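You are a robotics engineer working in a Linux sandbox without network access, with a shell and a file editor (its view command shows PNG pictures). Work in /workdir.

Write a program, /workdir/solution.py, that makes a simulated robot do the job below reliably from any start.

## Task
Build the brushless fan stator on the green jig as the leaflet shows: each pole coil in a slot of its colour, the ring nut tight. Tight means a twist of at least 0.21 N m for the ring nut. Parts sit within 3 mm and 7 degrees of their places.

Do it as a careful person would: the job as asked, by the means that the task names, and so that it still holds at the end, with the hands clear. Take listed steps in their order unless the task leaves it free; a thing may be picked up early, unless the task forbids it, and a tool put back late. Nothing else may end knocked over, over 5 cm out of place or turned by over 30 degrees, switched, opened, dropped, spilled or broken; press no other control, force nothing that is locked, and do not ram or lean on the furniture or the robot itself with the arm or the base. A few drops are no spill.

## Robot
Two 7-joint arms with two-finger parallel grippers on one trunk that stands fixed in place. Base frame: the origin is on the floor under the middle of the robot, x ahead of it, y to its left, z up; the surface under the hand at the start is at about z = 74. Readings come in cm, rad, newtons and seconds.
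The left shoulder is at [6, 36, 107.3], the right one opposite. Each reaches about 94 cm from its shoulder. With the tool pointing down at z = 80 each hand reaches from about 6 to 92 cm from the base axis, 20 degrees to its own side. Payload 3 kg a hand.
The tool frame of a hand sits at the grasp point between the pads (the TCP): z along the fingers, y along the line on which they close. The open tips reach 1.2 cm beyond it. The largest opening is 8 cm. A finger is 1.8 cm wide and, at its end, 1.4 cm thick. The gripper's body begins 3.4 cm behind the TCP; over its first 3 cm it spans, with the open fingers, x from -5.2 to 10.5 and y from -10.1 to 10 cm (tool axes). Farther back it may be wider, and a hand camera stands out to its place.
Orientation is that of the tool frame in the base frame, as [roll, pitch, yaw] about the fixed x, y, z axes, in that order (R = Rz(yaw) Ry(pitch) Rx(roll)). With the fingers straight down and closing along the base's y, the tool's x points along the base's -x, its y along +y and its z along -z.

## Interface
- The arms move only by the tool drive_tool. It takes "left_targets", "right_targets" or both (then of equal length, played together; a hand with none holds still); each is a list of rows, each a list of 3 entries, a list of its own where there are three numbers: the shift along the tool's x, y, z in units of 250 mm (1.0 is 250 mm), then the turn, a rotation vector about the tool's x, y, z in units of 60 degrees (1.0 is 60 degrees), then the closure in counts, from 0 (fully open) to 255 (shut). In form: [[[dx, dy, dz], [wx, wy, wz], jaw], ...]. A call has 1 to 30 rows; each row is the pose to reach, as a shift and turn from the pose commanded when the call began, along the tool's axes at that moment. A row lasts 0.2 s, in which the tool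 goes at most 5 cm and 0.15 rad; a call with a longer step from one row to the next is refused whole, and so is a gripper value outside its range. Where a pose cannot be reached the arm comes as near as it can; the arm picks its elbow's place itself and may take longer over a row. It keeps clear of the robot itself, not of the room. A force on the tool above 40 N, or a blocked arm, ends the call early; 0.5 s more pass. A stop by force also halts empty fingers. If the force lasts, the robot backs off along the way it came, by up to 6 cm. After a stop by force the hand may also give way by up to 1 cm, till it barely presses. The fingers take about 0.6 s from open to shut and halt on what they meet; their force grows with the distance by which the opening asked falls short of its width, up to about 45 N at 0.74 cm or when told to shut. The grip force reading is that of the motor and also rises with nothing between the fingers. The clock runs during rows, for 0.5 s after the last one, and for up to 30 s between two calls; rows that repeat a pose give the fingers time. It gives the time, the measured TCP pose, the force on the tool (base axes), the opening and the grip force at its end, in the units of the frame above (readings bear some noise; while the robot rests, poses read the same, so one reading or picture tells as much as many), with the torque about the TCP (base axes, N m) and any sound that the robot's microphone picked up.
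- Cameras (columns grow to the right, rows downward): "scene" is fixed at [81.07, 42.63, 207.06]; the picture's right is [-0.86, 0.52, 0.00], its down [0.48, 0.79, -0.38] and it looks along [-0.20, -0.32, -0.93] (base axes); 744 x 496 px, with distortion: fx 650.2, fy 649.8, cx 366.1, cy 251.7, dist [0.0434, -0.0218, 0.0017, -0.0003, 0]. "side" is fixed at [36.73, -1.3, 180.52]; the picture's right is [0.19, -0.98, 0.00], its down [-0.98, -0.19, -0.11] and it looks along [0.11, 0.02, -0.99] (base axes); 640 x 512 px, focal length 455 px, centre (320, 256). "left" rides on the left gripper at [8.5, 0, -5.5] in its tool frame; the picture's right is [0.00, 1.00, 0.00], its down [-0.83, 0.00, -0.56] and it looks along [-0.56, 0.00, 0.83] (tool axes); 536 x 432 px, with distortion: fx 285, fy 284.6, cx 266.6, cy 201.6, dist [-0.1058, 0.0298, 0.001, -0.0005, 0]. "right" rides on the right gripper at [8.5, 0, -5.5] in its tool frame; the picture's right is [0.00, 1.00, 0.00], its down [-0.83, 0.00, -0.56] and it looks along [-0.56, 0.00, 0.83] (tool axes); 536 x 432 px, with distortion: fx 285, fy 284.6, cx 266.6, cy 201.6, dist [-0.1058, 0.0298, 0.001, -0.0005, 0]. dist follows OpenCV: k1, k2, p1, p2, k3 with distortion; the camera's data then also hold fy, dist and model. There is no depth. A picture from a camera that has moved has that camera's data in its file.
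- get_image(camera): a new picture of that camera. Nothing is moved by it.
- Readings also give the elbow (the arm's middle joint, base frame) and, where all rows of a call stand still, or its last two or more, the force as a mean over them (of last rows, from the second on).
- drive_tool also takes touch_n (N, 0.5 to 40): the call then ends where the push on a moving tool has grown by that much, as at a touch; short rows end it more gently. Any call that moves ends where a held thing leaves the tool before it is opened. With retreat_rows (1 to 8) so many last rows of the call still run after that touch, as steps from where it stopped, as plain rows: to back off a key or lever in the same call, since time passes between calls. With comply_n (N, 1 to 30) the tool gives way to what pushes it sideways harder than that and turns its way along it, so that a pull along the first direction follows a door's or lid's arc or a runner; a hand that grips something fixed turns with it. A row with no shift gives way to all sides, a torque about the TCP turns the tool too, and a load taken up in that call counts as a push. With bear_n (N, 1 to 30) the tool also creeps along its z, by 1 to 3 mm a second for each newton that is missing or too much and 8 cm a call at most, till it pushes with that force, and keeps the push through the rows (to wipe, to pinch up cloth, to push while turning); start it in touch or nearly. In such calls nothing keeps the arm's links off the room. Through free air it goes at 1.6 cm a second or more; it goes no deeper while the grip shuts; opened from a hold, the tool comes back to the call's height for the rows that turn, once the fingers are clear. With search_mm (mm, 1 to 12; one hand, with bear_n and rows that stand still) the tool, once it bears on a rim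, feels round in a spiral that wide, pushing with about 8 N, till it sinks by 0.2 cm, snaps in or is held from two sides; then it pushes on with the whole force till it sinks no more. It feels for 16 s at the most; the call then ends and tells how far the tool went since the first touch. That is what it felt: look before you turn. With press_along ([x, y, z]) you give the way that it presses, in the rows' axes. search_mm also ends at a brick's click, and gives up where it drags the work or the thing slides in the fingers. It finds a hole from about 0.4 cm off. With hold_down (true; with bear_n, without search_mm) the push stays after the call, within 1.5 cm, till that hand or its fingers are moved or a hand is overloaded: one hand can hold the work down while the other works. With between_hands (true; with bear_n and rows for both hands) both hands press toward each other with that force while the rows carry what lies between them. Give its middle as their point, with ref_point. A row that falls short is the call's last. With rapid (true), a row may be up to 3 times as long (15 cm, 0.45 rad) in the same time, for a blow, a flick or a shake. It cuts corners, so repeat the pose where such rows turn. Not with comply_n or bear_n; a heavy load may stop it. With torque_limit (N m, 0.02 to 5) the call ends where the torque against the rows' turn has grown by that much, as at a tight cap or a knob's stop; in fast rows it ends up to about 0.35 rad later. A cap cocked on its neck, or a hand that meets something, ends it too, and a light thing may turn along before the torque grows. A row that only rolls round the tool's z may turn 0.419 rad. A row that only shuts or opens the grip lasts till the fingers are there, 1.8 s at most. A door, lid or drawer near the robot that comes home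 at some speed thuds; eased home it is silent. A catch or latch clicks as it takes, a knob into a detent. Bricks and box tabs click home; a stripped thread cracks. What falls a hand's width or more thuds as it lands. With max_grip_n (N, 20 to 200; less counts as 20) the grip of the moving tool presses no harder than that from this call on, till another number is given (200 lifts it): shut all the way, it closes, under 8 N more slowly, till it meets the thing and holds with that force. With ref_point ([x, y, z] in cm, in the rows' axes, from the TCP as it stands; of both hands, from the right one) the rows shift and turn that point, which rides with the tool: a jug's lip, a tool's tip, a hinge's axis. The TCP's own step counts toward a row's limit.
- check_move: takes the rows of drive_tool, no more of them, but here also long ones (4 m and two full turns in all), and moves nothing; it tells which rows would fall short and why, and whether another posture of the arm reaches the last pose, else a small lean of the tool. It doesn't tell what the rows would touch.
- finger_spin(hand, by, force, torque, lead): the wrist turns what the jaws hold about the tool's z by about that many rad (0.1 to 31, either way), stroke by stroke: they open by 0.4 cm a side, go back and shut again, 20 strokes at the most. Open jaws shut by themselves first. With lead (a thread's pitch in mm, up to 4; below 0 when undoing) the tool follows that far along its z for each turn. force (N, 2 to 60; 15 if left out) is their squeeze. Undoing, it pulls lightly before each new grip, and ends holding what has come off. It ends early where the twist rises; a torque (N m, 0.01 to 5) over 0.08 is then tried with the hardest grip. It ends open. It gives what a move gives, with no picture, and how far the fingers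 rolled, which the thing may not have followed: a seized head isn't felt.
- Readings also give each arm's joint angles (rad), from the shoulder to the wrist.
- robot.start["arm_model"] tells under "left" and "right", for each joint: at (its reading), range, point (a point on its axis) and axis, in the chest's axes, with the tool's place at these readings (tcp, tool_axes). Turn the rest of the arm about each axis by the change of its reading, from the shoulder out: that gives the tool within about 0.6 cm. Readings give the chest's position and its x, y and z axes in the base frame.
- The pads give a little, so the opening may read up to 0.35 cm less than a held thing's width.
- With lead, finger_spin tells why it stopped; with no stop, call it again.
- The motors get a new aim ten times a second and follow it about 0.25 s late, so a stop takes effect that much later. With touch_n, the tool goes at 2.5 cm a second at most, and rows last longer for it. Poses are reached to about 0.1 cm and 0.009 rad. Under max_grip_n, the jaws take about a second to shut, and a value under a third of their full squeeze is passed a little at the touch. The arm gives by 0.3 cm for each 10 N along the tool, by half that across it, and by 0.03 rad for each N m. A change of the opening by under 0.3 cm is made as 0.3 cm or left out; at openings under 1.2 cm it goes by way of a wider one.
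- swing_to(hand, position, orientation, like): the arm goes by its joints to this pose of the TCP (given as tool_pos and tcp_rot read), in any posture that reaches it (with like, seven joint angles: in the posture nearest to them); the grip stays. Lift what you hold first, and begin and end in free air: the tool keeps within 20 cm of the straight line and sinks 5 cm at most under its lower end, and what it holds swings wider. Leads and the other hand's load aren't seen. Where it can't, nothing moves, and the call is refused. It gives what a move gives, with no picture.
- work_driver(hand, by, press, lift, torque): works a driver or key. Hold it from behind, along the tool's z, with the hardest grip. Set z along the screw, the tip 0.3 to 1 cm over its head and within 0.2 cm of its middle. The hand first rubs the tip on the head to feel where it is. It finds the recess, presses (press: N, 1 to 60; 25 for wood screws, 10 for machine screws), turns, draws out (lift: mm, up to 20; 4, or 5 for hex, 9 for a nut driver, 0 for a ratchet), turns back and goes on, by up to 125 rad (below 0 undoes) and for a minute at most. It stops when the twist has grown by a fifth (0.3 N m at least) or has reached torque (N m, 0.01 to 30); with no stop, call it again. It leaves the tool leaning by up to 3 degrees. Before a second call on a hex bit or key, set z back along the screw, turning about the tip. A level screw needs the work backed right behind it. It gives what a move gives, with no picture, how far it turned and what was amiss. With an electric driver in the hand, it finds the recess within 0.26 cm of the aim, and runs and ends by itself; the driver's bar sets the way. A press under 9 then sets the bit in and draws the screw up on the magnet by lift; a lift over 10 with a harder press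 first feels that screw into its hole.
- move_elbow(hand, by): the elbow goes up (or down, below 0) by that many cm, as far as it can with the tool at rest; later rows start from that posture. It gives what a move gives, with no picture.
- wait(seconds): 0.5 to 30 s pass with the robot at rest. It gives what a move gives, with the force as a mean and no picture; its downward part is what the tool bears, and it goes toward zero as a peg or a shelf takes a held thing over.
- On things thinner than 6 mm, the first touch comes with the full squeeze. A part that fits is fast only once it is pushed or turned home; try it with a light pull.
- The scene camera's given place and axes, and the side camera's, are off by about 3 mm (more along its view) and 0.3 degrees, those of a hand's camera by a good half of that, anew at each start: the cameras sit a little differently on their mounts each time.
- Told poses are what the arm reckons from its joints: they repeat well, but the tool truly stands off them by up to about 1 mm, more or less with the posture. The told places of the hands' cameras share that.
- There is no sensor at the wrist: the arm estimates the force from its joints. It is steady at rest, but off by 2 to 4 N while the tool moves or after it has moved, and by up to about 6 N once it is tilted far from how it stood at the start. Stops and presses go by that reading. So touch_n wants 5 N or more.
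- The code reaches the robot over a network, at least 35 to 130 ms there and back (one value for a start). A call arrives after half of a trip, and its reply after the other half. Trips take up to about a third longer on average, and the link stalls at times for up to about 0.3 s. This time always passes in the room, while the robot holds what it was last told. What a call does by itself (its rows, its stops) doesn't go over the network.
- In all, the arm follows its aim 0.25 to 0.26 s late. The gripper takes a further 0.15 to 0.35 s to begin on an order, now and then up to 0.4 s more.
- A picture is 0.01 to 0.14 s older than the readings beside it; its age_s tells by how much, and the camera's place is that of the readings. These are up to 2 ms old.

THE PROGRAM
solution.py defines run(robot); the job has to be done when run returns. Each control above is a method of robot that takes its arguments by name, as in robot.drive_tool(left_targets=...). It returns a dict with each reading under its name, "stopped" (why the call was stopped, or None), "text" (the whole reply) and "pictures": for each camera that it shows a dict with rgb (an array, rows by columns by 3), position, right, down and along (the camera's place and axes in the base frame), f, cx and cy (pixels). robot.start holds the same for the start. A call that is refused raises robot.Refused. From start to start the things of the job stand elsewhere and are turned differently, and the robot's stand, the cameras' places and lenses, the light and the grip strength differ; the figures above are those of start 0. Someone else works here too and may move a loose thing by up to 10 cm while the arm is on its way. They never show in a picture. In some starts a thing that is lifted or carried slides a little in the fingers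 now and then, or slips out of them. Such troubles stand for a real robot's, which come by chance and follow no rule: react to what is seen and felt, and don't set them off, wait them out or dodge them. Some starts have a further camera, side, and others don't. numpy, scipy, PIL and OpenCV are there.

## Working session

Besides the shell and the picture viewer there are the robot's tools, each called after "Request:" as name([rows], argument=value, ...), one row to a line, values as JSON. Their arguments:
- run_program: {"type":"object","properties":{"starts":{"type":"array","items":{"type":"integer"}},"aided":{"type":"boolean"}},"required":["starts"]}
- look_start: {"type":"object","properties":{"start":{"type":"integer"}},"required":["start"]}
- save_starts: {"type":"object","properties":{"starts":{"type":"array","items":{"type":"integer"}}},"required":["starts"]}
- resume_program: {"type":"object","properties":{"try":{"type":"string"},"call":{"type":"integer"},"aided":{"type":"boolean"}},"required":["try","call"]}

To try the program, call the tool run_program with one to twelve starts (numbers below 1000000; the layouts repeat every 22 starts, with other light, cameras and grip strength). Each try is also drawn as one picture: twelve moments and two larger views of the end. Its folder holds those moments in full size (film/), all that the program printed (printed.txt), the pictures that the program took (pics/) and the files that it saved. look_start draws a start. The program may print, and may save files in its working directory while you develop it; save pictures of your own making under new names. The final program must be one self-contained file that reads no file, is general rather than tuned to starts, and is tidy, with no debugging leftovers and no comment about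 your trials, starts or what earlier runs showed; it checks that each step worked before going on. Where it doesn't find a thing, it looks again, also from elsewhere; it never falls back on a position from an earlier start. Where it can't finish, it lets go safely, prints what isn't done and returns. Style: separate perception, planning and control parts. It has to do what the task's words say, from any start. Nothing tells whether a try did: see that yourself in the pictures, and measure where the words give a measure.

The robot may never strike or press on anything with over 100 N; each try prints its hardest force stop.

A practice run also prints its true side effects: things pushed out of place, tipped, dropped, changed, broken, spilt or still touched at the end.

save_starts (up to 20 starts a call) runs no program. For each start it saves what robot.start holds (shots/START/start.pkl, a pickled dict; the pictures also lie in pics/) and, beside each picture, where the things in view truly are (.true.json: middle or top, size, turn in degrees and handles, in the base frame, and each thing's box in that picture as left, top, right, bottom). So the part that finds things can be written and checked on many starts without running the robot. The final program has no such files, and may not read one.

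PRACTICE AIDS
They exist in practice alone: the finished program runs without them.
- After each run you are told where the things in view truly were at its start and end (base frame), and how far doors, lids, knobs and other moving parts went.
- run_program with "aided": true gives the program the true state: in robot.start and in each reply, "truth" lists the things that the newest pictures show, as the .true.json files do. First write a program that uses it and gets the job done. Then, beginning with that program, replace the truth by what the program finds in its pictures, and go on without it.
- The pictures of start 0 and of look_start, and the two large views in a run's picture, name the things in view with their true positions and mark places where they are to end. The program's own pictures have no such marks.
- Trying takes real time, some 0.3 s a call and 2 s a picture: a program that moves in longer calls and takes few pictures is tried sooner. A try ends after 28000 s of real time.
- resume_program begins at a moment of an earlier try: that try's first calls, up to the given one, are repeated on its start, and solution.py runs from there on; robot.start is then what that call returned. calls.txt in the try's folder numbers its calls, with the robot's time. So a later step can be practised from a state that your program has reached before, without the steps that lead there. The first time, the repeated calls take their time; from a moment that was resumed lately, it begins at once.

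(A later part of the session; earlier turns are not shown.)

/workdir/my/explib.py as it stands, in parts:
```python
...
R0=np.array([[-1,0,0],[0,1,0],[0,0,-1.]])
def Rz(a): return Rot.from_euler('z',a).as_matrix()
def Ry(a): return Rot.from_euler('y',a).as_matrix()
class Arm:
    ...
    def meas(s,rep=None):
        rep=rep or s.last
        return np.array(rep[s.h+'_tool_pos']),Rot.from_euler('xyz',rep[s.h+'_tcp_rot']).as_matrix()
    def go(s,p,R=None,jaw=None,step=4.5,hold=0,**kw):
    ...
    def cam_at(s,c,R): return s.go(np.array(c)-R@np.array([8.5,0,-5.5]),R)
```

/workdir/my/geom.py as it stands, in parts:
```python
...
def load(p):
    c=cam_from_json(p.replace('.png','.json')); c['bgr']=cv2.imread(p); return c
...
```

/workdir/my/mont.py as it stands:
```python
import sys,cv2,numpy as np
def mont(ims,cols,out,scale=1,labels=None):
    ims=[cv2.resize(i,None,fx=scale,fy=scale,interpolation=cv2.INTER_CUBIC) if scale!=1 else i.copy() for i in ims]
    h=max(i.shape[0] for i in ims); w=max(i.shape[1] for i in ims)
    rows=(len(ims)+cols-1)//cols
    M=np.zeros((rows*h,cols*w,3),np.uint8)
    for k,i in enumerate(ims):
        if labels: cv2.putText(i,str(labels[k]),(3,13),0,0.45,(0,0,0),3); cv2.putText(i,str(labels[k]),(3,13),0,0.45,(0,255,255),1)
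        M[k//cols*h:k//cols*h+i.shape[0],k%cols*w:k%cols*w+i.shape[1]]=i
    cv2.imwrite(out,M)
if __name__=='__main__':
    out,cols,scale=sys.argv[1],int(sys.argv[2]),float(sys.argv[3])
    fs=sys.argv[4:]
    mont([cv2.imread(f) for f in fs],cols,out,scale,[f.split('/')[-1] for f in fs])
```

View /workdir/my/a.png

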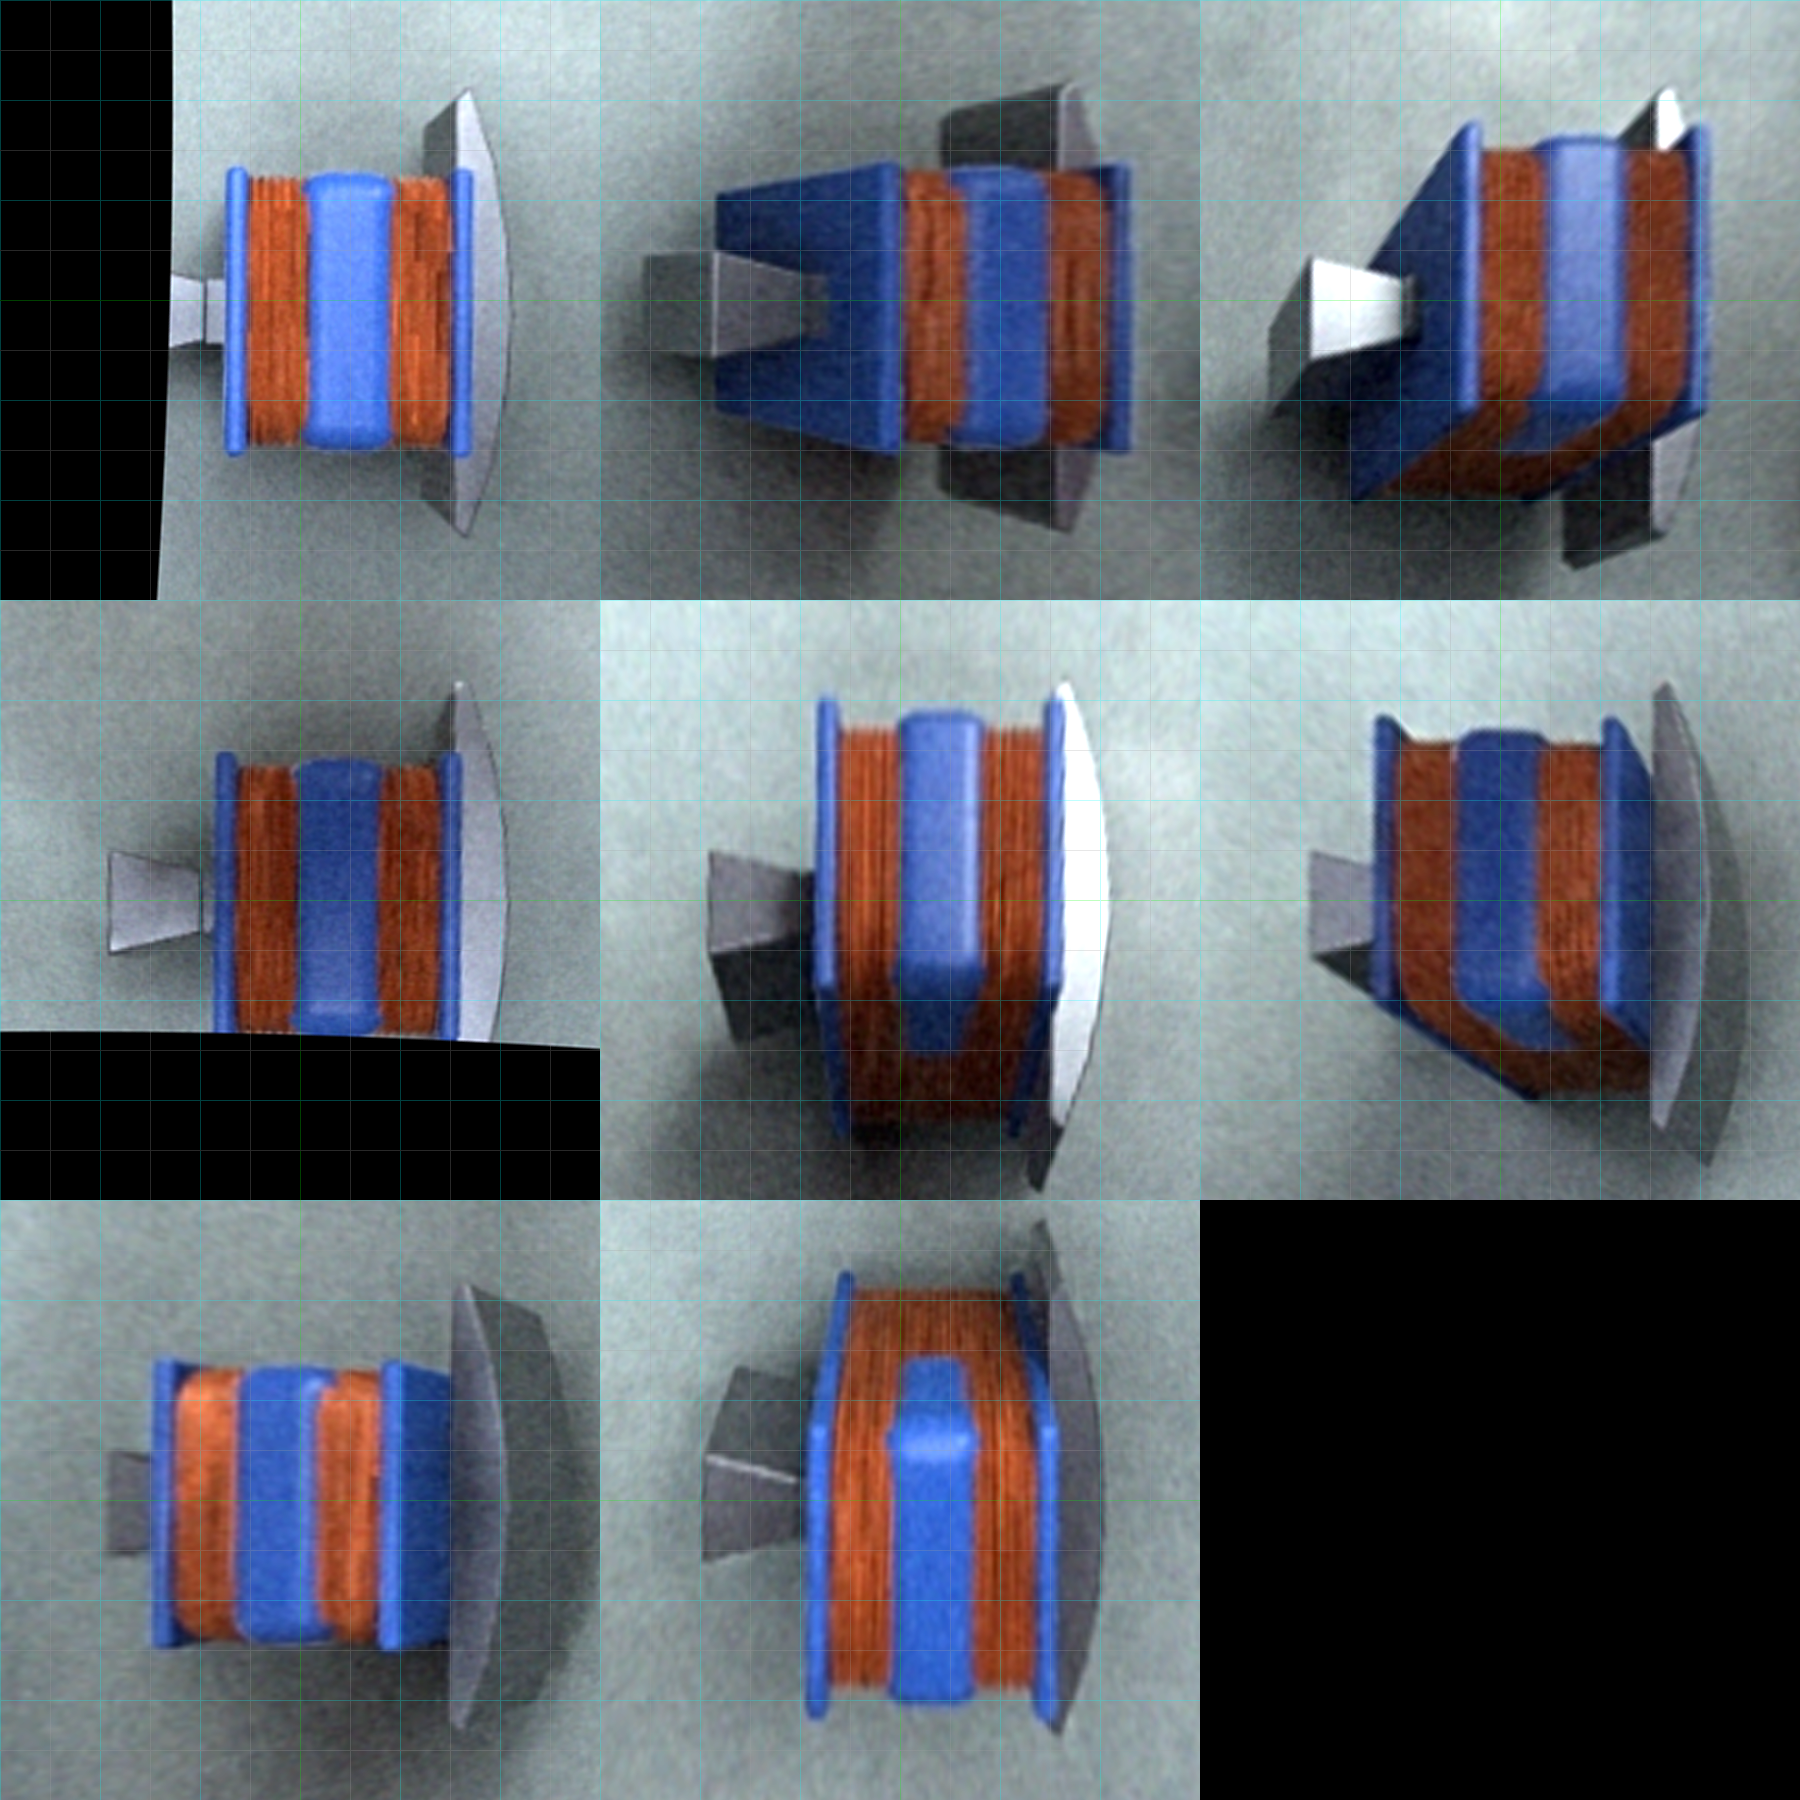

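```bash
cd /workdir; python3 - <<'E'
import json,pickle,numpy as np
from scipy.spatial.transform import Rotation as Rot
np.set_printoptions(precision=3,suppress=True,linewidth=200)
L={}
for i in range(30):
    d=pickle.load(open(f'/workdir/shots/{i}/start.pkl','rb'))
    T={}
    for c in d['pictures']:
        for x in json.load(open(f'/workdir/shots/{i}/pics/000_{c}.true.json'))['things']:
            T[(x['name'],tuple(x['centre']))]=x
    s=''
    for h in ('left','right'):
        p=d['pictures'][h]; R=Rot.from_euler('xyz',d[h+'_tcp_rot']).as_matrix()
        s+=f" {R.T@(p['position']-np.array(d[h+'_tool_pos']))} {R.T@p['along']} f {p['f']} {p['cx']} {p['cy']} {p['rgb'].shape[:2]} {p.get('dist',[0])[0]}"
    print(i,s,d['arm_model']['left']['point'][0])
    L.setdefault(i%22,{}).update({k:v for k,v in T.items() if i<22 or k[0]=='stator hub'})
pickle.dump(L,open('my/layouts.pkl','wb'))
for i,T in L.items():
    hub=[k[1] for k in T if k[0]=='stator hub']
    s=f'{i} hub {hub[:1]} '
    if not hub: print(s); continue
    hub=np.array(hub[0])
    for k,x in T.items():
        if 'coil' in k[0] or k[0] in('clamp disc','nylon spacer','driver board','ring nut'):
            c=np.array(k[1]); dl=np.hypot(c[0]-6,c[1]-36); dr=np.hypot(c[0]-6,c[1]+36); dh=np.linalg.norm((c-hub)[:2])
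            if min(dl,dr)>78 or dh<12.5 or c[0]-hub[0]>9.5: s+=f"\n     {k[0]} rel {(c-hub)[:2]} yaw {x['yaw']} L {dl:.1f} R {dr:.1f} dh {dh:.1f}"
    print(s)
E
```

```text
0  [ 8.5    0.031 -5.54 ] [-0.563 -0.     0.827] f 285.0 266.6 201.6 (432, 536) -0.1058 [ 8.43  -0.021 -5.51 ] [-0.562  0.     0.827] f 285.0 266.6 201.6 (432, 536) -0.1058 [6.0, 36.0, 0.0]
1  [ 8.5    0.017 -5.54 ] [-0.562 -0.002  0.827] f 285.0 266.6 201.6 (432, 536) -0.1058 [ 8.57  -0.072 -5.49 ] [-0.562 -0.001  0.827] f 285.0 266.6 201.6 (432, 536) -0.1058 [6.0, 36.0, 0.0]
2  [ 8.51   0.009 -5.54 ] [-0.561  0.     0.828] f 285.0 266.6 201.6 (432, 536) -0.1058 [ 8.541  0.075 -5.493] [-0.562  0.     0.827] f 285.0 266.6 201.6 (432, 536) -0.1058 [6.0, 36.0, 0.0]
3  [ 8.531  0.013 -5.533] [-0.563  0.001  0.826] f 285.0 266.6 201.6 (432, 536) -0.1058 [ 8.479  0.067 -5.527] [-0.562 -0.     0.827] f 285.0 266.6 201.6 (432, 536) -0.1058 [6.0, 36.0, 0.0]
4  [ 8.511  0.02  -5.533] [-0.563 -0.001  0.827] f 285.0 266.6 201.6 (432, 536) -0.1058 [ 8.43  -0.059 -5.52 ] [-0.562 -0.     0.827] f 285.0 266.6 201.6 (432, 536) -0.1058 [6.0, 36.0, 0.0]
5  [ 8.51   0.003 -5.52 ] [-0.562 -0.     0.827] f 285.0 266.6 201.6 (432, 536) -0.1058 [ 8.48 -0.05 -5.51] [-0.562 -0.001  0.827] f 285.0 266.6 201.6 (432, 536) -0.1058 [6.0, 36.0, 0.0]
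6  [ 8.54  -0.018 -5.49 ] [-0.562  0.     0.827] f 285.0 266.6 201.6 (432, 536) -0.1058 [ 8.5   -0.062 -5.48 ] [-0.562 -0.001  0.827] f 285.0 266.6 201.6 (432, 536) -0.1058 [6.0, 36.0, 0.0]
7  [ 8.49  -0.003 -5.53 ] [-0.562 -0.001  0.827] f 285.0 266.6 201.6 (432, 536) -0.1058 [ 8.591  0.028 -5.543] [-0.562 -0.001  0.827] f 285.0 266.6 201.6 (432, 536) -0.1058 [6.0, 36.0, 0.0]
8  [ 8.5    0.017 -5.51 ] [-0.562 -0.001  0.827] f 285.0 266.6 201.6 (432, 536) -0.1058 [ 8.511 -0.053 -5.493] [-0.562 -0.001  0.827] f 285.0 266.6 201.6 (432, 536) -0.1058 [6.0, 36.0, 0.0]
9  [ 8.541  0.019 -5.523] [-0.562 -0.     0.827] f 285.0 266.6 201.6 (432, 536) -0.1058 [ 8.42  0.01 -5.51] [-0.562  0.     0.827] f 285.0 266.6 201.6 (432, 536) -0.1058 [6.0, 36.0, 0.0]
10  [ 8.51  -0.017 -5.56 ] [-0.564  0.     0.826] f 285.0 266.6 201.6 (432, 536) -0.1058 [ 8.43   0.007 -5.48 ] [-0.564 -0.     0.826] f 285.0 266.6 201.6 (432, 536) -0.1058 [6.0, 36.0, 0.0]
11  [ 8.541 -0.002 -5.543] [-0.564 -0.     0.826] f 285.0 266.6 201.6 (432, 536) -0.1058 [ 8.44   0.022 -5.53 ] [-0.563 -0.     0.827] f 285.0 266.6 201.6 (432, 536) -0.1058 [6.0, 36.0, 0.0]
12  [ 8.48   0.007 -5.55 ] [-0.562  0.001  0.827] f 285.0 266.6 201.6 (432, 536) -0.1058 [ 8.56  -0.018 -5.47 ] [-0.563  0.001  0.827] f 285.0 266.6 201.6 (432, 536) -0.1058 [6.0, 36.0, 0.0]
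13  [ 8.52  -0.007 -5.52 ] [-0.561 -0.     0.828] f 285.0 266.6 201.6 (432, 536) -0.1058 [ 8.54  0.04 -5.52] [-0.561 -0.001  0.828] f 285.0 266.6 201.6 (432, 536) -0.1058 [6.0, 36.0, 0.0]
14  [ 8.49   0.019 -5.55 ] [-0.562 -0.     0.827] f 285.0 266.6 201.6 (432, 536) -0.1058 [ 8.45  -0.062 -5.53 ] [-0.56  -0.     0.828] f 285.0 266.6 201.6 (432, 536) -0.1058 [6.0, 36.0, 0.0]
15  [ 8.49  0.04 -5.55] [-0.562 -0.001  0.827] f 285.0 266.6 201.6 (432, 536) -0.1058 [ 8.499 -0.084 -5.507] [-0.562 -0.002  0.827] f 285.0 266.6 201.6 (432, 536) -0.1058 [6.0, 36.0, 0.0]
16  [ 8.479  0.023 -5.567] [-0.561 -0.003  0.828] f 285.0 266.6 201.6 (432, 536) -0.1058 [ 8.49  -0.081 -5.52 ] [-0.562 -0.003  0.827] f 285.0 266.6 201.6 (432, 536) -0.1058 [6.0, 36.0, 0.0]
17  [ 8.52   0.028 -5.52 ] [-0.562 -0.001  0.827] f 285.0 266.6 201.6 (432, 536) -0.1058 [ 8.46   0.017 -5.5  ] [-0.562 -0.001  0.827] f 285.0 266.6 201.6 (432, 536) -0.1058 [6.0, 36.0, 0.0]
18  [ 8.46  -0.001 -5.56 ] [-0.561 -0.001  0.828] f 285.0 266.6 201.6 (432, 536) -0.1058 [ 8.55  -0.064 -5.49 ] [-0.562  0.     0.827] f 285.0 266.6 201.6 (432, 536) -0.1058 [6.0, 36.0, 0.0]
19  [ 8.53   0.036 -5.52 ] [-0.562  0.002  0.827] f 285.0 266.6 201.6 (432, 536) -0.1058 [ 8.49 -0.06 -5.51] [-0.562  0.     0.827] f 285.0 266.6 201.6 (432, 536) -0.1058 [6.0, 36.0, 0.0]
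20  [ 8.51   0.027 -5.52 ] [-0.562 -0.002  0.827] f 285.0 266.6 201.6 (432, 536) -0.1058 [ 8.49  -0.053 -5.5  ] [-0.563 -0.002  0.827] f 285.0 266.6 201.6 (432, 536) -0.1058 [6.0, 36.0, 0.0]
21  [ 8.51 -0.01 -5.56] [-0.564  0.     0.825] f 285.0 266.6 201.6 (432, 536) -0.1058 [ 8.57  -0.064 -5.49 ] [-0.564  0.     0.826] f 285.0 266.6 201.6 (432, 536) -0.1058 [6.0, 36.0, 0.0]
22  [ 8.519  0.017 -5.527] [-0.562 -0.002  0.827] f 285.0 266.6 201.6 (432, 536) -0.1058 [ 8.519  0.025 -5.497] [-0.563 -0.001  0.827] f 285.0 266.6 201.6 (432, 536) -0.1058 [6.0, 36.0, 0.0]
23  [ 8.47  -0.036 -5.55 ] [-0.562  0.001  0.827] f 285.0 266.6 201.6 (432, 536) -0.1058 [ 8.57   0.046 -5.51 ] [-0.562 -0.001  0.827] f 285.0 266.6 201.6 (432, 536) -0.1058 [6.0, 36.0, 0.0]
24  [ 8.51  -0.022 -5.53 ] [-0.562 -0.001  0.827] f 285.0 266.6 201.6 (432, 536) -0.1058 [ 8.53   0.053 -5.5  ] [-0.563 -0.     0.827] f 285.0 266.6 201.6 (432, 536) -0.1058 [6.0, 36.0, 0.0]
25  [ 8.47  -0.003 -5.54 ] [-0.562 -0.001  0.827] f 285.0 266.6 201.6 (432, 536) -0.1058 [ 8.57  -0.054 -5.5  ] [-0.562 -0.001  0.827] f 285.0 266.6 201.6 (432, 536) -0.1058 [6.0, 36.0, 0.0]
26  [ 8.52   0.039 -5.56 ] [-0.562  0.001  0.827] f 285.0 266.6 201.6 (432, 536) -0.1058 [ 8.44  -0.023 -5.5  ] [-0.563 -0.001  0.827] f 285.0 266.6 201.6 (432, 536) -0.1058 [6.0, 36.0, 0.0]
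27  [ 8.48   0.007 -5.52 ] [-0.562 -0.002  0.827] f 285.0 266.6 201.6 (432, 536) -0.1058 [ 8.571 -0.006 -5.513] [-0.563  0.001  0.826] f 285.0 266.6 201.6 (432, 536) -0.1058 [6.0, 36.0, 0.0]
28  [ 8.48  -0.001 -5.54 ] [-0.562  0.     0.827] f 285.0 266.6 201.6 (432, 536) -0.1058 [ 8.514 -0.04  -5.529] [-0.561 -0.001  0.828] f 285.0 266.6 201.6 (432, 536) -0.1058 [6.0, 36.0, 0.0]
29  [ 8.49   0.021 -5.55 ] [-0.561 -0.     0.828] f 285.0 266.6 201.6 (432, 536) -0.1058 [ 8.53  -0.068 -5.5  ] [-0.561  0.     0.828] f 285.0 266.6 201.6 (432, 536) -0.1058 [6.0, 36.0, 0.0]
0 hub [(65.7, 3.0, 80.0)] 
     yellow pole coil rel [11.2 26.1] yaw 28.0 L 71.2 R 96.3 dh 28.4
     yellow pole coil rel [13.9 -1.4] yaw -179.0 L 81.2 R 82.6 dh 14.0
1 hub [(70.7, -7.0, 80.0)] 
     red pole coil rel [ 8.3 11. ] yaw -135.0 L 79.7 R 83.2 dh 13.8
     blue pole coil rel [15.1 25.9] yaw 88.0 L 81.6 R 96.9 dh 30.0
     ring nut rel [-8.  -5.5] yaw 75.0 L 74.6 R 61.4 dh 9.7
2 hub [(65.7, -17.0, 80.0)] 
     yellow pole coil rel [10.9 21.2] yaw -92.0 L 77.4 R 81.2 dh 23.8
     yellow pole coil rel [ 7.4 -8.1] yaw 100.0 L 90.8 R 68.0 dh 11.0
     driver board rel [  9.6 -20.6] yaw 14.0 L 101.1 R 69.3 dh 22.7
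3 hub [(65.7, -2.0, 80.0)] 
     red pole coil rel [12.1 10.8] yaw 25.0 L 76.8 R 84.6 dh 16.2
     yellow pole coil rel [11.4 20.1] yaw 9.0 L 73.3 R 89.3 dh 23.1
4 hub [(65.7, -7.0, 80.0)] 
     blue pole coil rel [10.5 -4.1] yaw 165.0 L 84.5 R 74.5 dh 11.3
     yellow pole coil rel [16.6 21.8] yaw 25.0 L 79.2 R 91.7 dh 27.4
5 hub [(75.7, -2.0, 80.0)] 
     red pole coil rel [9.8 2.7] yaw -159.0 L 87.0 R 87.6 dh 10.2
     yellow pole coil rel [ 8.9 26.1] yaw 33.0 L 79.5 R 98.9 dh 27.6
     nylon spacer rel [-3.9 10.1] yaw -110.0 L 71.5 R 79.2 dh 10.8
6 hub [(65.7, -12.0, 80.0)] 
     red pole coil rel [ -1.8 -11.9] yaw -18.0 L 83.3 R 59.2 dh 12.0
     yellow pole coil rel [10.3 -8.4] yaw 157.0 L 89.9 R 71.7 dh 13.3
     red pole coil rel [14.  13.5] yaw 77.0 L 81.4 R 82.7 dh 19.4
     yellow pole coil rel [17.5 27.6] yaw 62.0 L 79.8 R 92.9 dh 32.7
7 hub [(75.7, -17.0, 80.0)] 
     yellow pole coil rel [ 6.6 17.7] yaw 1.0 L 84.1 R 84.7 dh 18.9
     blue pole coil rel [  9.3 -10.1] yaw 28.0 L 101.1 R 79.5 dh 13.7
8 hub [(65.7, 3.0, 80.0)] 
     blue pole coil rel [13.7 17.6] yaw -61.0 L 75.0 R 92.7 dh 22.3
9 hub [(65.7, -12.0, 80.0)] 
     blue pole coil rel [14.8 15. ] yaw 71.0 L 81.5 R 84.1 dh 21.1
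     red pole coil rel [12.5 -4.9] yaw 45.0 L 89.5 R 74.7 dh 13.4
     yellow pole coil rel [10.4  7.2] yaw -141.0 L 81.1 R 76.7 dh 12.6
     ring nut rel [-7.5 -9. ] yaw -16.0 L 77.3 R 54.3 dh 11.7
10 hub [(75.7, -2.0, 80.0)] 
     red pole coil rel [ 9.8 -9.7] yaw 163.0 L 92.7 R 83.1 dh 13.8
11 hub [] 
12 hub [(65.7, -12.0, 80.0)] 
     red pole coil rel [11.6  7.5] yaw 57.0 L 82.0 R 77.9 dh 13.8
     nylon spacer rel [-9.  -7.2] yaw 30.0 L 75.0 R 53.4 dh 11.5
     driver board rel [ 10.2 -11.6] yaw 168.0 L 91.9 R 71.0 dh 15.4
     ring nut rel [12.4 -2.1] yaw 80.0 L 87.8 R 75.4 dh 12.6
13 hub [(65.7, -17.0, 80.0)] 
     blue pole coil rel [  4.5 -11.3] yaw -59.0 L 90.9 R 64.7 dh 12.2
     driver board rel [ 10.7 -23.6] yaw 139.0 L 104.0 R 70.6 dh 25.9
     ring nut rel [13.3 -7.4] yaw -173.0 L 94.7 R 73.9 dh 15.2
14 hub [(65.7, -7.0, 80.0)] 
     ring nut rel [-9.4 -6.4] yaw 108.0 L 70.5 R 55.1 dh 11.4
15 hub [(65.7, -2.0, 80.0)] 
     yellow pole coil rel [ 3.7 11.6] yaw -62.0 L 68.7 R 78.1 dh 12.2
     yellow pole coil rel [-6.1  9.2] yaw 111.0 L 60.8 R 68.8 dh 11.0
16 hub [(65.7, -17.0, 80.0)] 
     red pole coil rel [12.  -8.8] yaw 91.0 L 94.7 R 72.4 dh 14.9
     blue pole coil rel [-5.2  9.3] yaw 4.0 L 69.9 R 61.4 dh 10.7
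     nylon spacer rel [  0.6 -10.6] yaw -75.0 L 87.6 R 60.9 dh 10.6
     ring nut rel [ 5.5 10.7] yaw -142.0 L 77.7 R 71.6 dh 12.0
17 hub [(65.7, -17.0, 80.0)] 
     blue pole coil rel [23.7 23.3] yaw -97.0 L 88.5 R 93.5 dh 33.2
     nylon spacer rel [ -0.1 -11.2] yaw -100.0 L 87.6 R 60.1 dh 11.2
18 hub [(70.7, -12.0, 80.0)] 
     red pole coil rel [14.5  4.4] yaw 119.0 L 90.4 R 84.1 dh 15.2
     red pole coil rel [6.9 7.7] yaw 34.0 L 82.2 R 78.3 dh 10.3
     blue pole coil rel [14.9 17.7] yaw -22.0 L 85.2 R 89.9 dh 23.1
     driver board rel [ 11.2 -10.7] yaw 101.0 L 96.0 R 77.1 dh 15.5
     ring nut rel [-0.9 10.6] yaw 17.0 L 74.0 R 72.6 dh 10.6
19 hub [(65.7, 3.0, 80.0)] 
     red pole coil rel [10.3  9.8] yaw -89.0 L 73.7 R 85.3 dh 14.2
     nylon spacer rel [ 3.2 -9.3] yaw 11.0 L 75.8 R 69.6 dh 9.8
     driver board rel [ 11.8 -11.5] yaw -166.0 L 84.2 R 76.6 dh 16.5
     ring nut rel [  9.9 -24.7] yaw -13.0 L 90.4 R 71.1 dh 26.6
20 hub [(70.7, -2.0, 80.0)] 
     yellow pole coil rel [-3.1  8.6] yaw -6.0 L 68.3 R 74.9 dh 9.1
     clamp disc rel [ 9.5 12.2] yaw -14.0 L 78.6 R 87.4 dh 15.5
     ring nut rel [ 9.7 -7. ] yaw -72.0 L 87.0 R 79.1 dh 12.0
21 hub [(75.7, -7.0, 80.0)] 
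```

```bash
cd /workdir; cat my/explib.py > solution.py; cat >> solution.py <<'E'
def run(robot):
    a=Arm(robot,'right'); b=Arm(robot,'left')
    def snap(h):
        r=robot.get_image(camera=h); p=r['pictures'][h]
        print(list(r.keys()))
        pp,R=(a if h=='right' else b).meas()
        print('cam in tool',np.round(R.T@(p['position']-pp),3),np.round(R.T@p['along'],4),np.round(R.T@p['right'],4))
    RL=Rz(-np.pi/2)@Ry(np.radians(-56))@R0
    b.go([55,30,105],Rz(-np.pi/2)@R0); snap('left')
    b.cam_at([55,27,96],RL); snap('left')
    a.go([55,0,96],R0); snap('left'); snap('right')
    print(robot.check_move(right_targets=[[[-1.6,0,0],[0,0,0],0]]))
    print(robot.check_move(right_targets=[[[0,0,0],[0,0,1],0],[[0,0,0],[0,0,2],0]])['text'])
    a.go([55,0,96],R0,jaw=172,hold=4); snap('left'); snap('right')
    a.go([55,0,96],Rz(np.pi/2)@R0); snap('left'); snap('right')
    a.go([55,0,96],Rz(np.pi/2)@R0,jaw=0,hold=4); snap('left'); snap('right')
    a.go([55,0,96],Rz(np.pi)@R0); snap('left'); snap('right')
    a.go([55,0,96],Rz(np.pi)@R0,jaw=255,hold=4); snap('left'); snap('right')
    a.go([55,0,96],Rz(np.pi/2)@R0); snap('left'); snap('right')
    a.go([55,0,96],R0,jaw=128); snap('right')
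    a.go([55,0,96],Rz(-1.4)@R0); snap('left'); snap('right')
    print(a.last['text'])
    a.go([55,0,104],R0,jaw=0); snap('left'); snap('right')
    r=robot.wait(seconds=1); print(r)
    snap('right')
E
```

```text
(no output)
```

Request:
run_program(starts=[0])

```text
start 0: the program ran to its end; ended at 36 s after 37 calls; force stops 0; side effects: none; picture: runs/005_start0/film.png
truly, at the start (base frame, cm): red pole coil middle [74.8, 12.0, 75.5], turned 108.0 degrees; yellow pole coil middle [76.9, 29.1, 75.5], turned 28.0 degrees; blue pole coil middle [65.3, 30.5, 75.5], turned 133.0 degrees; red pole coil middle [50.8, -9.3, 75.5], turned -148.0 degrees; yellow pole coil middle [79.6, 1.6, 75.5], turned -179.0 degrees; blue pole coil middle [60.5, -18.0, 75.5], turned 2.0 degrees; clamp disc middle [41.0, -18.3, 74.7], turned -161.0 degrees; nylon spacer middle [58.1, 14.6, 74.6], turned 26.0 degrees; driver board middle [73.7, -8.6, 74.7], turned -143.0 degrees; ring nut middle [67.3, -18.2, 74.7], turned 89.0 degrees; stator hub middle [65.7, 3.0, 80.0], turned -90.0 degrees; top cover middle [61.9, -42.5, 76.0], turned -90.0 degrees; spares box lid flap middle [44.7, 36.9, 74.1], turned to 0.0 degrees (shut 90.0, open 0.0); spares box left lid wing middle [55.2, 46.2, 74.1], turned to 0.0 degrees (shut 90.0, open 0.0); spares box lid middle [44.7, 46.5, 74.1], turned to 0.0 degrees (shut 90.0, open 0.0); rotor ring middle [76.7, -34.5, 74.8], turned -90.0 degrees
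truly, at the end (base frame, cm): red pole coil middle [74.8, 12.0, 75.5], turned 108.0 degrees; yellow pole coil middle [76.9, 29.1, 75.5], turned 28.0 degrees; blue pole coil middle [65.3, 30.5, 75.5], turned 133.0 degrees; red pole coil middle [50.8, -9.3, 75.5], turned -148.0 degrees; yellow pole coil middle [79.6, 1.6, 75.5], turned -179.0 degrees; blue pole coil middle [60.5, -18.0, 75.5], turned 2.0 degrees; clamp disc middle [41.0, -18.3, 74.7], turned -161.0 degrees; nylon spacer middle [58.1, 14.6, 74.6], turned 26.0 degrees; driver board middle [73.7, -8.6, 74.7], turned -143.0 degrees; ring nut middle [67.3, -18.2, 74.7], turned 89.0 degrees; stator hub middle [65.7, 3.0, 80.0], turned -90.0 degrees; spares box lid flap middle [44.7, 36.9, 74.1], turned to 0.0 degrees (shut 90.0, open 0.0); spares box left lid wing middle [55.2, 46.2, 74.1], turned to 0.0 degrees (shut 90.0, open 0.0); spares box lid middle [44.7, 46.5, 74.1], turned to 0.0 degrees (shut 90.0, open 0.0); spares box right lid wing middle [34.2, 46.2, 74.1], turned to 0.0 degrees (shut 90.0, open 0.0); leaflet middle [94.1, 4.6, 87.3], turned -88.0 degrees
truly, parts that move: spares box lid flap turns from 90 (shut) to 0 (open) degrees: 0 at the start, 0 to 0 on the way, 0 at the end; spares box left lid wing turns from 90 (shut) to 0 (open) degrees: 0 at the start, 0 to 0 on the way, 0 at the end; spares box lid turns from 90 (shut) to 0 (open) degrees: 0 at the start, 0 to 0 on the way, 0 at the end; spares box right lid wing turns from 90 (shut) to 0 (open) degrees: 0 at the start, 0 to 0 on the way, 0 at the end
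force: 0.1
right_joint angles: [0.607, 0.302, 0.026, 1.965, -0.01, 0.876, 2.046]
right_elbow: [19.99, -25.99, 134.99]
right joints allow a turn about the tool's z of: [0.0, -6.283]
chest position: [-0.01, -0.01, 107.3]
chest axes: [[1.0, 0.0, 0.0], [0.0, 1.0, 0.0], [0.0, 0.0, 1.0]]
go right [ 55.   0. 104.] -> [5.5000e+01 2.0000e-02 1.0394e+02] rot err [-0.002 -0.     0.001] F [0.4, 0.1, -0.9] gap 7.99 stop None t 34.3 []
['stopped', 'text', 'taken', 'pictures']
cam in tool [ 8.474 -0.066 -5.495] [-0.5635  0.      0.8261] [1.3e-03 1.0e+00 9.0e-04]
['stopped', 'text', 'taken', 'pictures']
cam in tool [ 8.48  -0.024 -5.57 ] [-0.5641 -0.0014  0.8257] [-3.9e-03  1.0e+00 -9.0e-04]
{'stopped': None, 'text': 't: 36.2\nleft_tool_pos: [55.07, 17.7, 99.98]\nleft_tcp_rot: [-3.142, 0.977, 1.569]\nleft_wrist_force: [-0.6, -0.8, -2.6]\nleft_mean force: [-0.54, -0.77, -2.63]\nleft_torque: [-0.23, 0.06, 0.12]\nleft_finger_gap: 7.99\nleft_finger_force: 0.1\nleft_joint angles: [0.229, 0.059, -0.131, 2.323, 1.201, 1.096, -2.262]\nleft_elbow: [16.01, 34.79, 138.39]\nright_tool_pos: [54.98, 0.01, 104.0]\nright_tcp_rot: [3.141, 0.002, 3.138]\nright_wrist_force: [0.7, -0.5, 0.3]\nright_mean force: [0.72, -0.5, 0.33]\nright_torque: [0.1, 0.01, -0.13]\nright_finger_gap: 7.99\nright_finger_force: 0.0\nright_joint angles: [0.468, 0.208, 0.178, 1.883, -0.044, 1.052, 0.668]\nright_elbow: [18.32, -28.19, 136.51]\nchest position: [-0.01, -0.01, 107.3]\nchest axes: [[1.0, 0.0, 0.0], [0.0, 1.0, 0.0], [0.0, 0.0, 1.0]]', 't': 36.2, 'left_tool_pos': [55.07, 17.7, 99.98], 'left_tcp_rot': [-3.142, 0.977, 1.569], 'left_wrist_force': [-0.6, -0.8, -2.6], 'left_mean force': [-0.54, -0.77, -2.63], 'left_torque': [-0.23, 0.06, 0.12], 'left_finger_gap': 7.99, 'left_finger_force': 0.1, 'left_joint angles': [0.229, 0.059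, -0.131, 2.323, 1.201, 1.096, -2.262], 'left_elbow': [16.01, 34.79, 138.39], 'right_tool_pos': [54.98, 0.01, 104.0], 'right_tcp_rot': [3.141, 0.002, 3.138], 'right_wrist_force': [0.7, -0.5, 0.3], 'right_mean force': [0.72, -0.5, 0.33], 'right_torque': [0.1, 0.01, -0.13], 'right_finger_gap': 7.99, 'right_finger_force': 0.0, 'right_joint angles': [0.468, 0.208, 0.178, 1.883, -0.044, 1.052, 0.668], 'right_elbow': [18.32, -28.19, 136.51], 'chest position': [-0.01, -0.01, 107.3], 'chest axes': [[1.0, 0.0, 0.0], [0.0, 1.0, 0.0], [0.0, 0.0, 1.0]], 'pictures': {}}
['stopped', 'text', 'taken', 'pictures']
cam in tool [ 8.49  -0.014 -5.55 ] [-0.5641 -0.0019  0.8257] [-4.7e-03  1.0e+00 -8.0e-04]
```

```bash
cd /workdir; grep -v "^\['stopped" runs/005_start0/printed.txt | cut -c1-400 | head -48; P=runs/005_start0/pics; F=($(ls $P/*left.png)); python3 my/mont.py my/a.png 3 1.2 ${F[@]:2:9}
```

```text
go left [ 55.  30. 105.] -> [ 55.01  29.98 104.97] rot err [ 0.     0.002 -0.004] F [-2.1, -0.3, -0.5] gap 7.99 stop None t 3.0 []
cam in tool [ 8.51  -0.051 -5.57 ] [-5.631e-01  5.000e-04  8.265e-01] [1.1e-03 1.0e+00 3.0e-04]
go left [55.   17.69 99.97] -> [ 55.08  17.71 100.  ] rot err [ 0.001 -0.002 -0.001] F [-2.8, 1.6, -1.1] gap 7.99 stop None t 5.2 []
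cam in tool [ 8.48  -0.036 -5.503] [-0.5631  0.      0.8264] [9.e-04 1.e+00 6.e-04]
go right [55.  0. 96.] -> [ 5.503e+01 -3.000e-02  9.598e+01] rot err [-0.004  0.002 -0.002] F [-0.6, -0.5, -0.5] gap 7.99 stop None t 7.0 []
cam in tool [ 8.516 -0.056 -5.539] [-5.635e-01  8.000e-04  8.261e-01] [1.9e-03 1.0e+00 3.0e-04]
cam in tool [ 8.461e+00  7.000e-03 -5.473e+00] [-0.5639  0.0028  0.8259] [ 9.0e-04  1.0e+00 -2.8e-03]
{'stopped': None, 'text': 'right hand would fall short: row 1 (row 1: the arm is stretched; short by 17.4 cm and 0.0 rad; no clear posture reaches the last pose from here)', 'right hand would fall short': 'row 1 (row 1: the arm is stretched; short by 17.4 cm and 0.0 rad; no clear posture reaches the last pose from here)', 'pictures': {}}
every row is in reach
go right [55.  0. 96.] -> [ 5.503e+01 -2.000e-02  9.598e+01] rot err [-0.001  0.    -0.002] F [0.8, -0.4, -0.1] gap 2.63 stop None t 10.0 []
cam in tool [ 8.488 -0.056 -5.498] [-5.635e-01  2.000e-04  8.261e-01] [1.5e-03 1.0e+00 8.0e-04]
cam in tool [ 8.44e+00 -7.00e-03 -5.52e+00] [-5.627e-01  6.000e-04  8.267e-01] [ 6.e-04  1.e+00 -4.e-04]
go right [55.  0. 96.] -> [5.500e+01 2.000e-02 9.603e+01] rot err [-0.004 -0.002  0.004] F [0.2, 0.1, 0.1] gap 2.63 stop None t 13.3 []
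cam in tool [ 8.494 -0.056 -5.506] [-5.635e-01  2.000e-04  8.261e-01] [1.5e-03 1.0e+00 8.0e-04]
cam in tool [ 8.532 -0.016 -5.476] [-0.5632 -0.0033  0.8264] [-0.0045  1.      0.001 ]
go right [55.  0. 96.] -> [5.500e+01 2.000e-02 9.602e+01] rot err [-0.004 -0.002 -0.002] F [0.2, 0.2, 0.1] gap 7.99 stop None t 15.9 []
cam in tool [ 8.494 -0.056 -5.506] [-5.635e-01  2.000e-04  8.261e-01] [1.5e-03 1.0e+00 8.0e-04]
cam in tool [ 8.532 -0.057 -5.486] [-5.632e-01 -4.000e-04  8.264e-01] [8.e-04 1.e+00 1.e-03]
go right [55.  0. 96.] -> [5.505e+01 1.000e-02 9.599e+01] rot err [-0.     0.004  0.003] F [0.5, 0.2, -0.3] gap 7.99 stop None t 19.2 []
cam in tool [ 8.488 -0.046 -5.498] [-5.635e-01  2.000e-04  8.261e-01] [1.5e-03 1.0e+00 8.0e-04]
cam in tool [ 8.538  0.038 -5.544] [-0.562  -0.0031  0.8272] [-4.4e-03  1.0e+00  8.0e-04]
go right [55.  0. 96.] -> [5.503e+01 3.000e-02 9.601e+01] rot err [ 0.001  0.003 -0.002] F [0.5, 0.0, 0.1] gap 0.0 stop None t 21.9 []
cam in tool [ 8.488 -0.056 -5.498] [-5.635e-01  2.000e-04  8.261e-01] [1.5e-03 1.0e+00 8.0e-04]
cam in tool [ 8.564  0.01  -5.526] [-5.626e-01  4.000e-04  8.267e-01] [ 3.e-04  1.e+00 -2.e-04]
go right [55.  0. 96.] -> [ 5.501e+01 -3.000e-02  9.604e+01] rot err [ 0.003  0.002 -0.003] F [0.3, 0.2, -0.1] gap 0.0 stop None t 25.2 []
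cam in tool [ 8.494 -0.056 -5.506] [-5.635e-01  2.000e-04  8.261e-01] [1.5e-03 1.0e+00 8.0e-04]
cam in tool [ 8.493 -0.108 -5.516] [-0.5623  0.0017  0.827 ] [3.5e-03 1.0e+00 4.0e-04]
go right [55.  0. 96.] -> [ 5.500e+01 -1.000e-02  9.606e+01] rot err [-0.002 -0.002 -0.006] F [0.1, 1.0, -0.8] gap 4.0 stop None t 28.6 []
cam in tool [ 8.389 -0.036 -5.477] [-0.5622  0.0021  0.8271] [ 3.5e-03  1.0e+00 -1.0e-04]
go right [55.  0. 96.] -> [ 5.499e+01 -1.000e-02  9.607e+01] rot err [-0.001  0.    -0.004] F [-0.5, 0.2, -0.7] gap 4.0 stop None t 31.4 []
cam in tool [ 8.494 -0.056 -5.506] [-5.635e-01  2.000e-04  8.261e-01] [1.5e-03 1.0e+00 8.0e-04]
cam in tool [ 8.464  0.048 -5.448] [-0.5621  0.002   0.8271] [3.6e-03 1.0e+00 1.0e-04]
t: 31.4
left_tool_pos: [55.08, 17.71, 99.98]
left_tcp_rot: [-3.142, 0.977, 1.569]
left_wrist_force: [-1.2, -0.6, -4.1]
left_torque: [-0.37, -0.03, 0.15]
left_finger_gap: 7.99
left_finger_force: 0.0
left_joint angles: [0.229, 0.059, -0.131, 2.325, 1.201, 1.096, -2.262]
left_elbow: [16.01, 34.79, 138.39]
right_tool_pos: [54.99, -0.01, 96.07]
right_tcp_rot: [3.142, 0.001, 1.738]
right_wrist_force: [-0.5, 0.2, -0.7]
right_torque: [0.06, -0.1, -0.01]
right_finger_gap: 4.0
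right_finger_force: 0.1
right_joint angles: [0.607, 0.302, 0.026, 1.965, -0.01, 0.876, 2.046]
```

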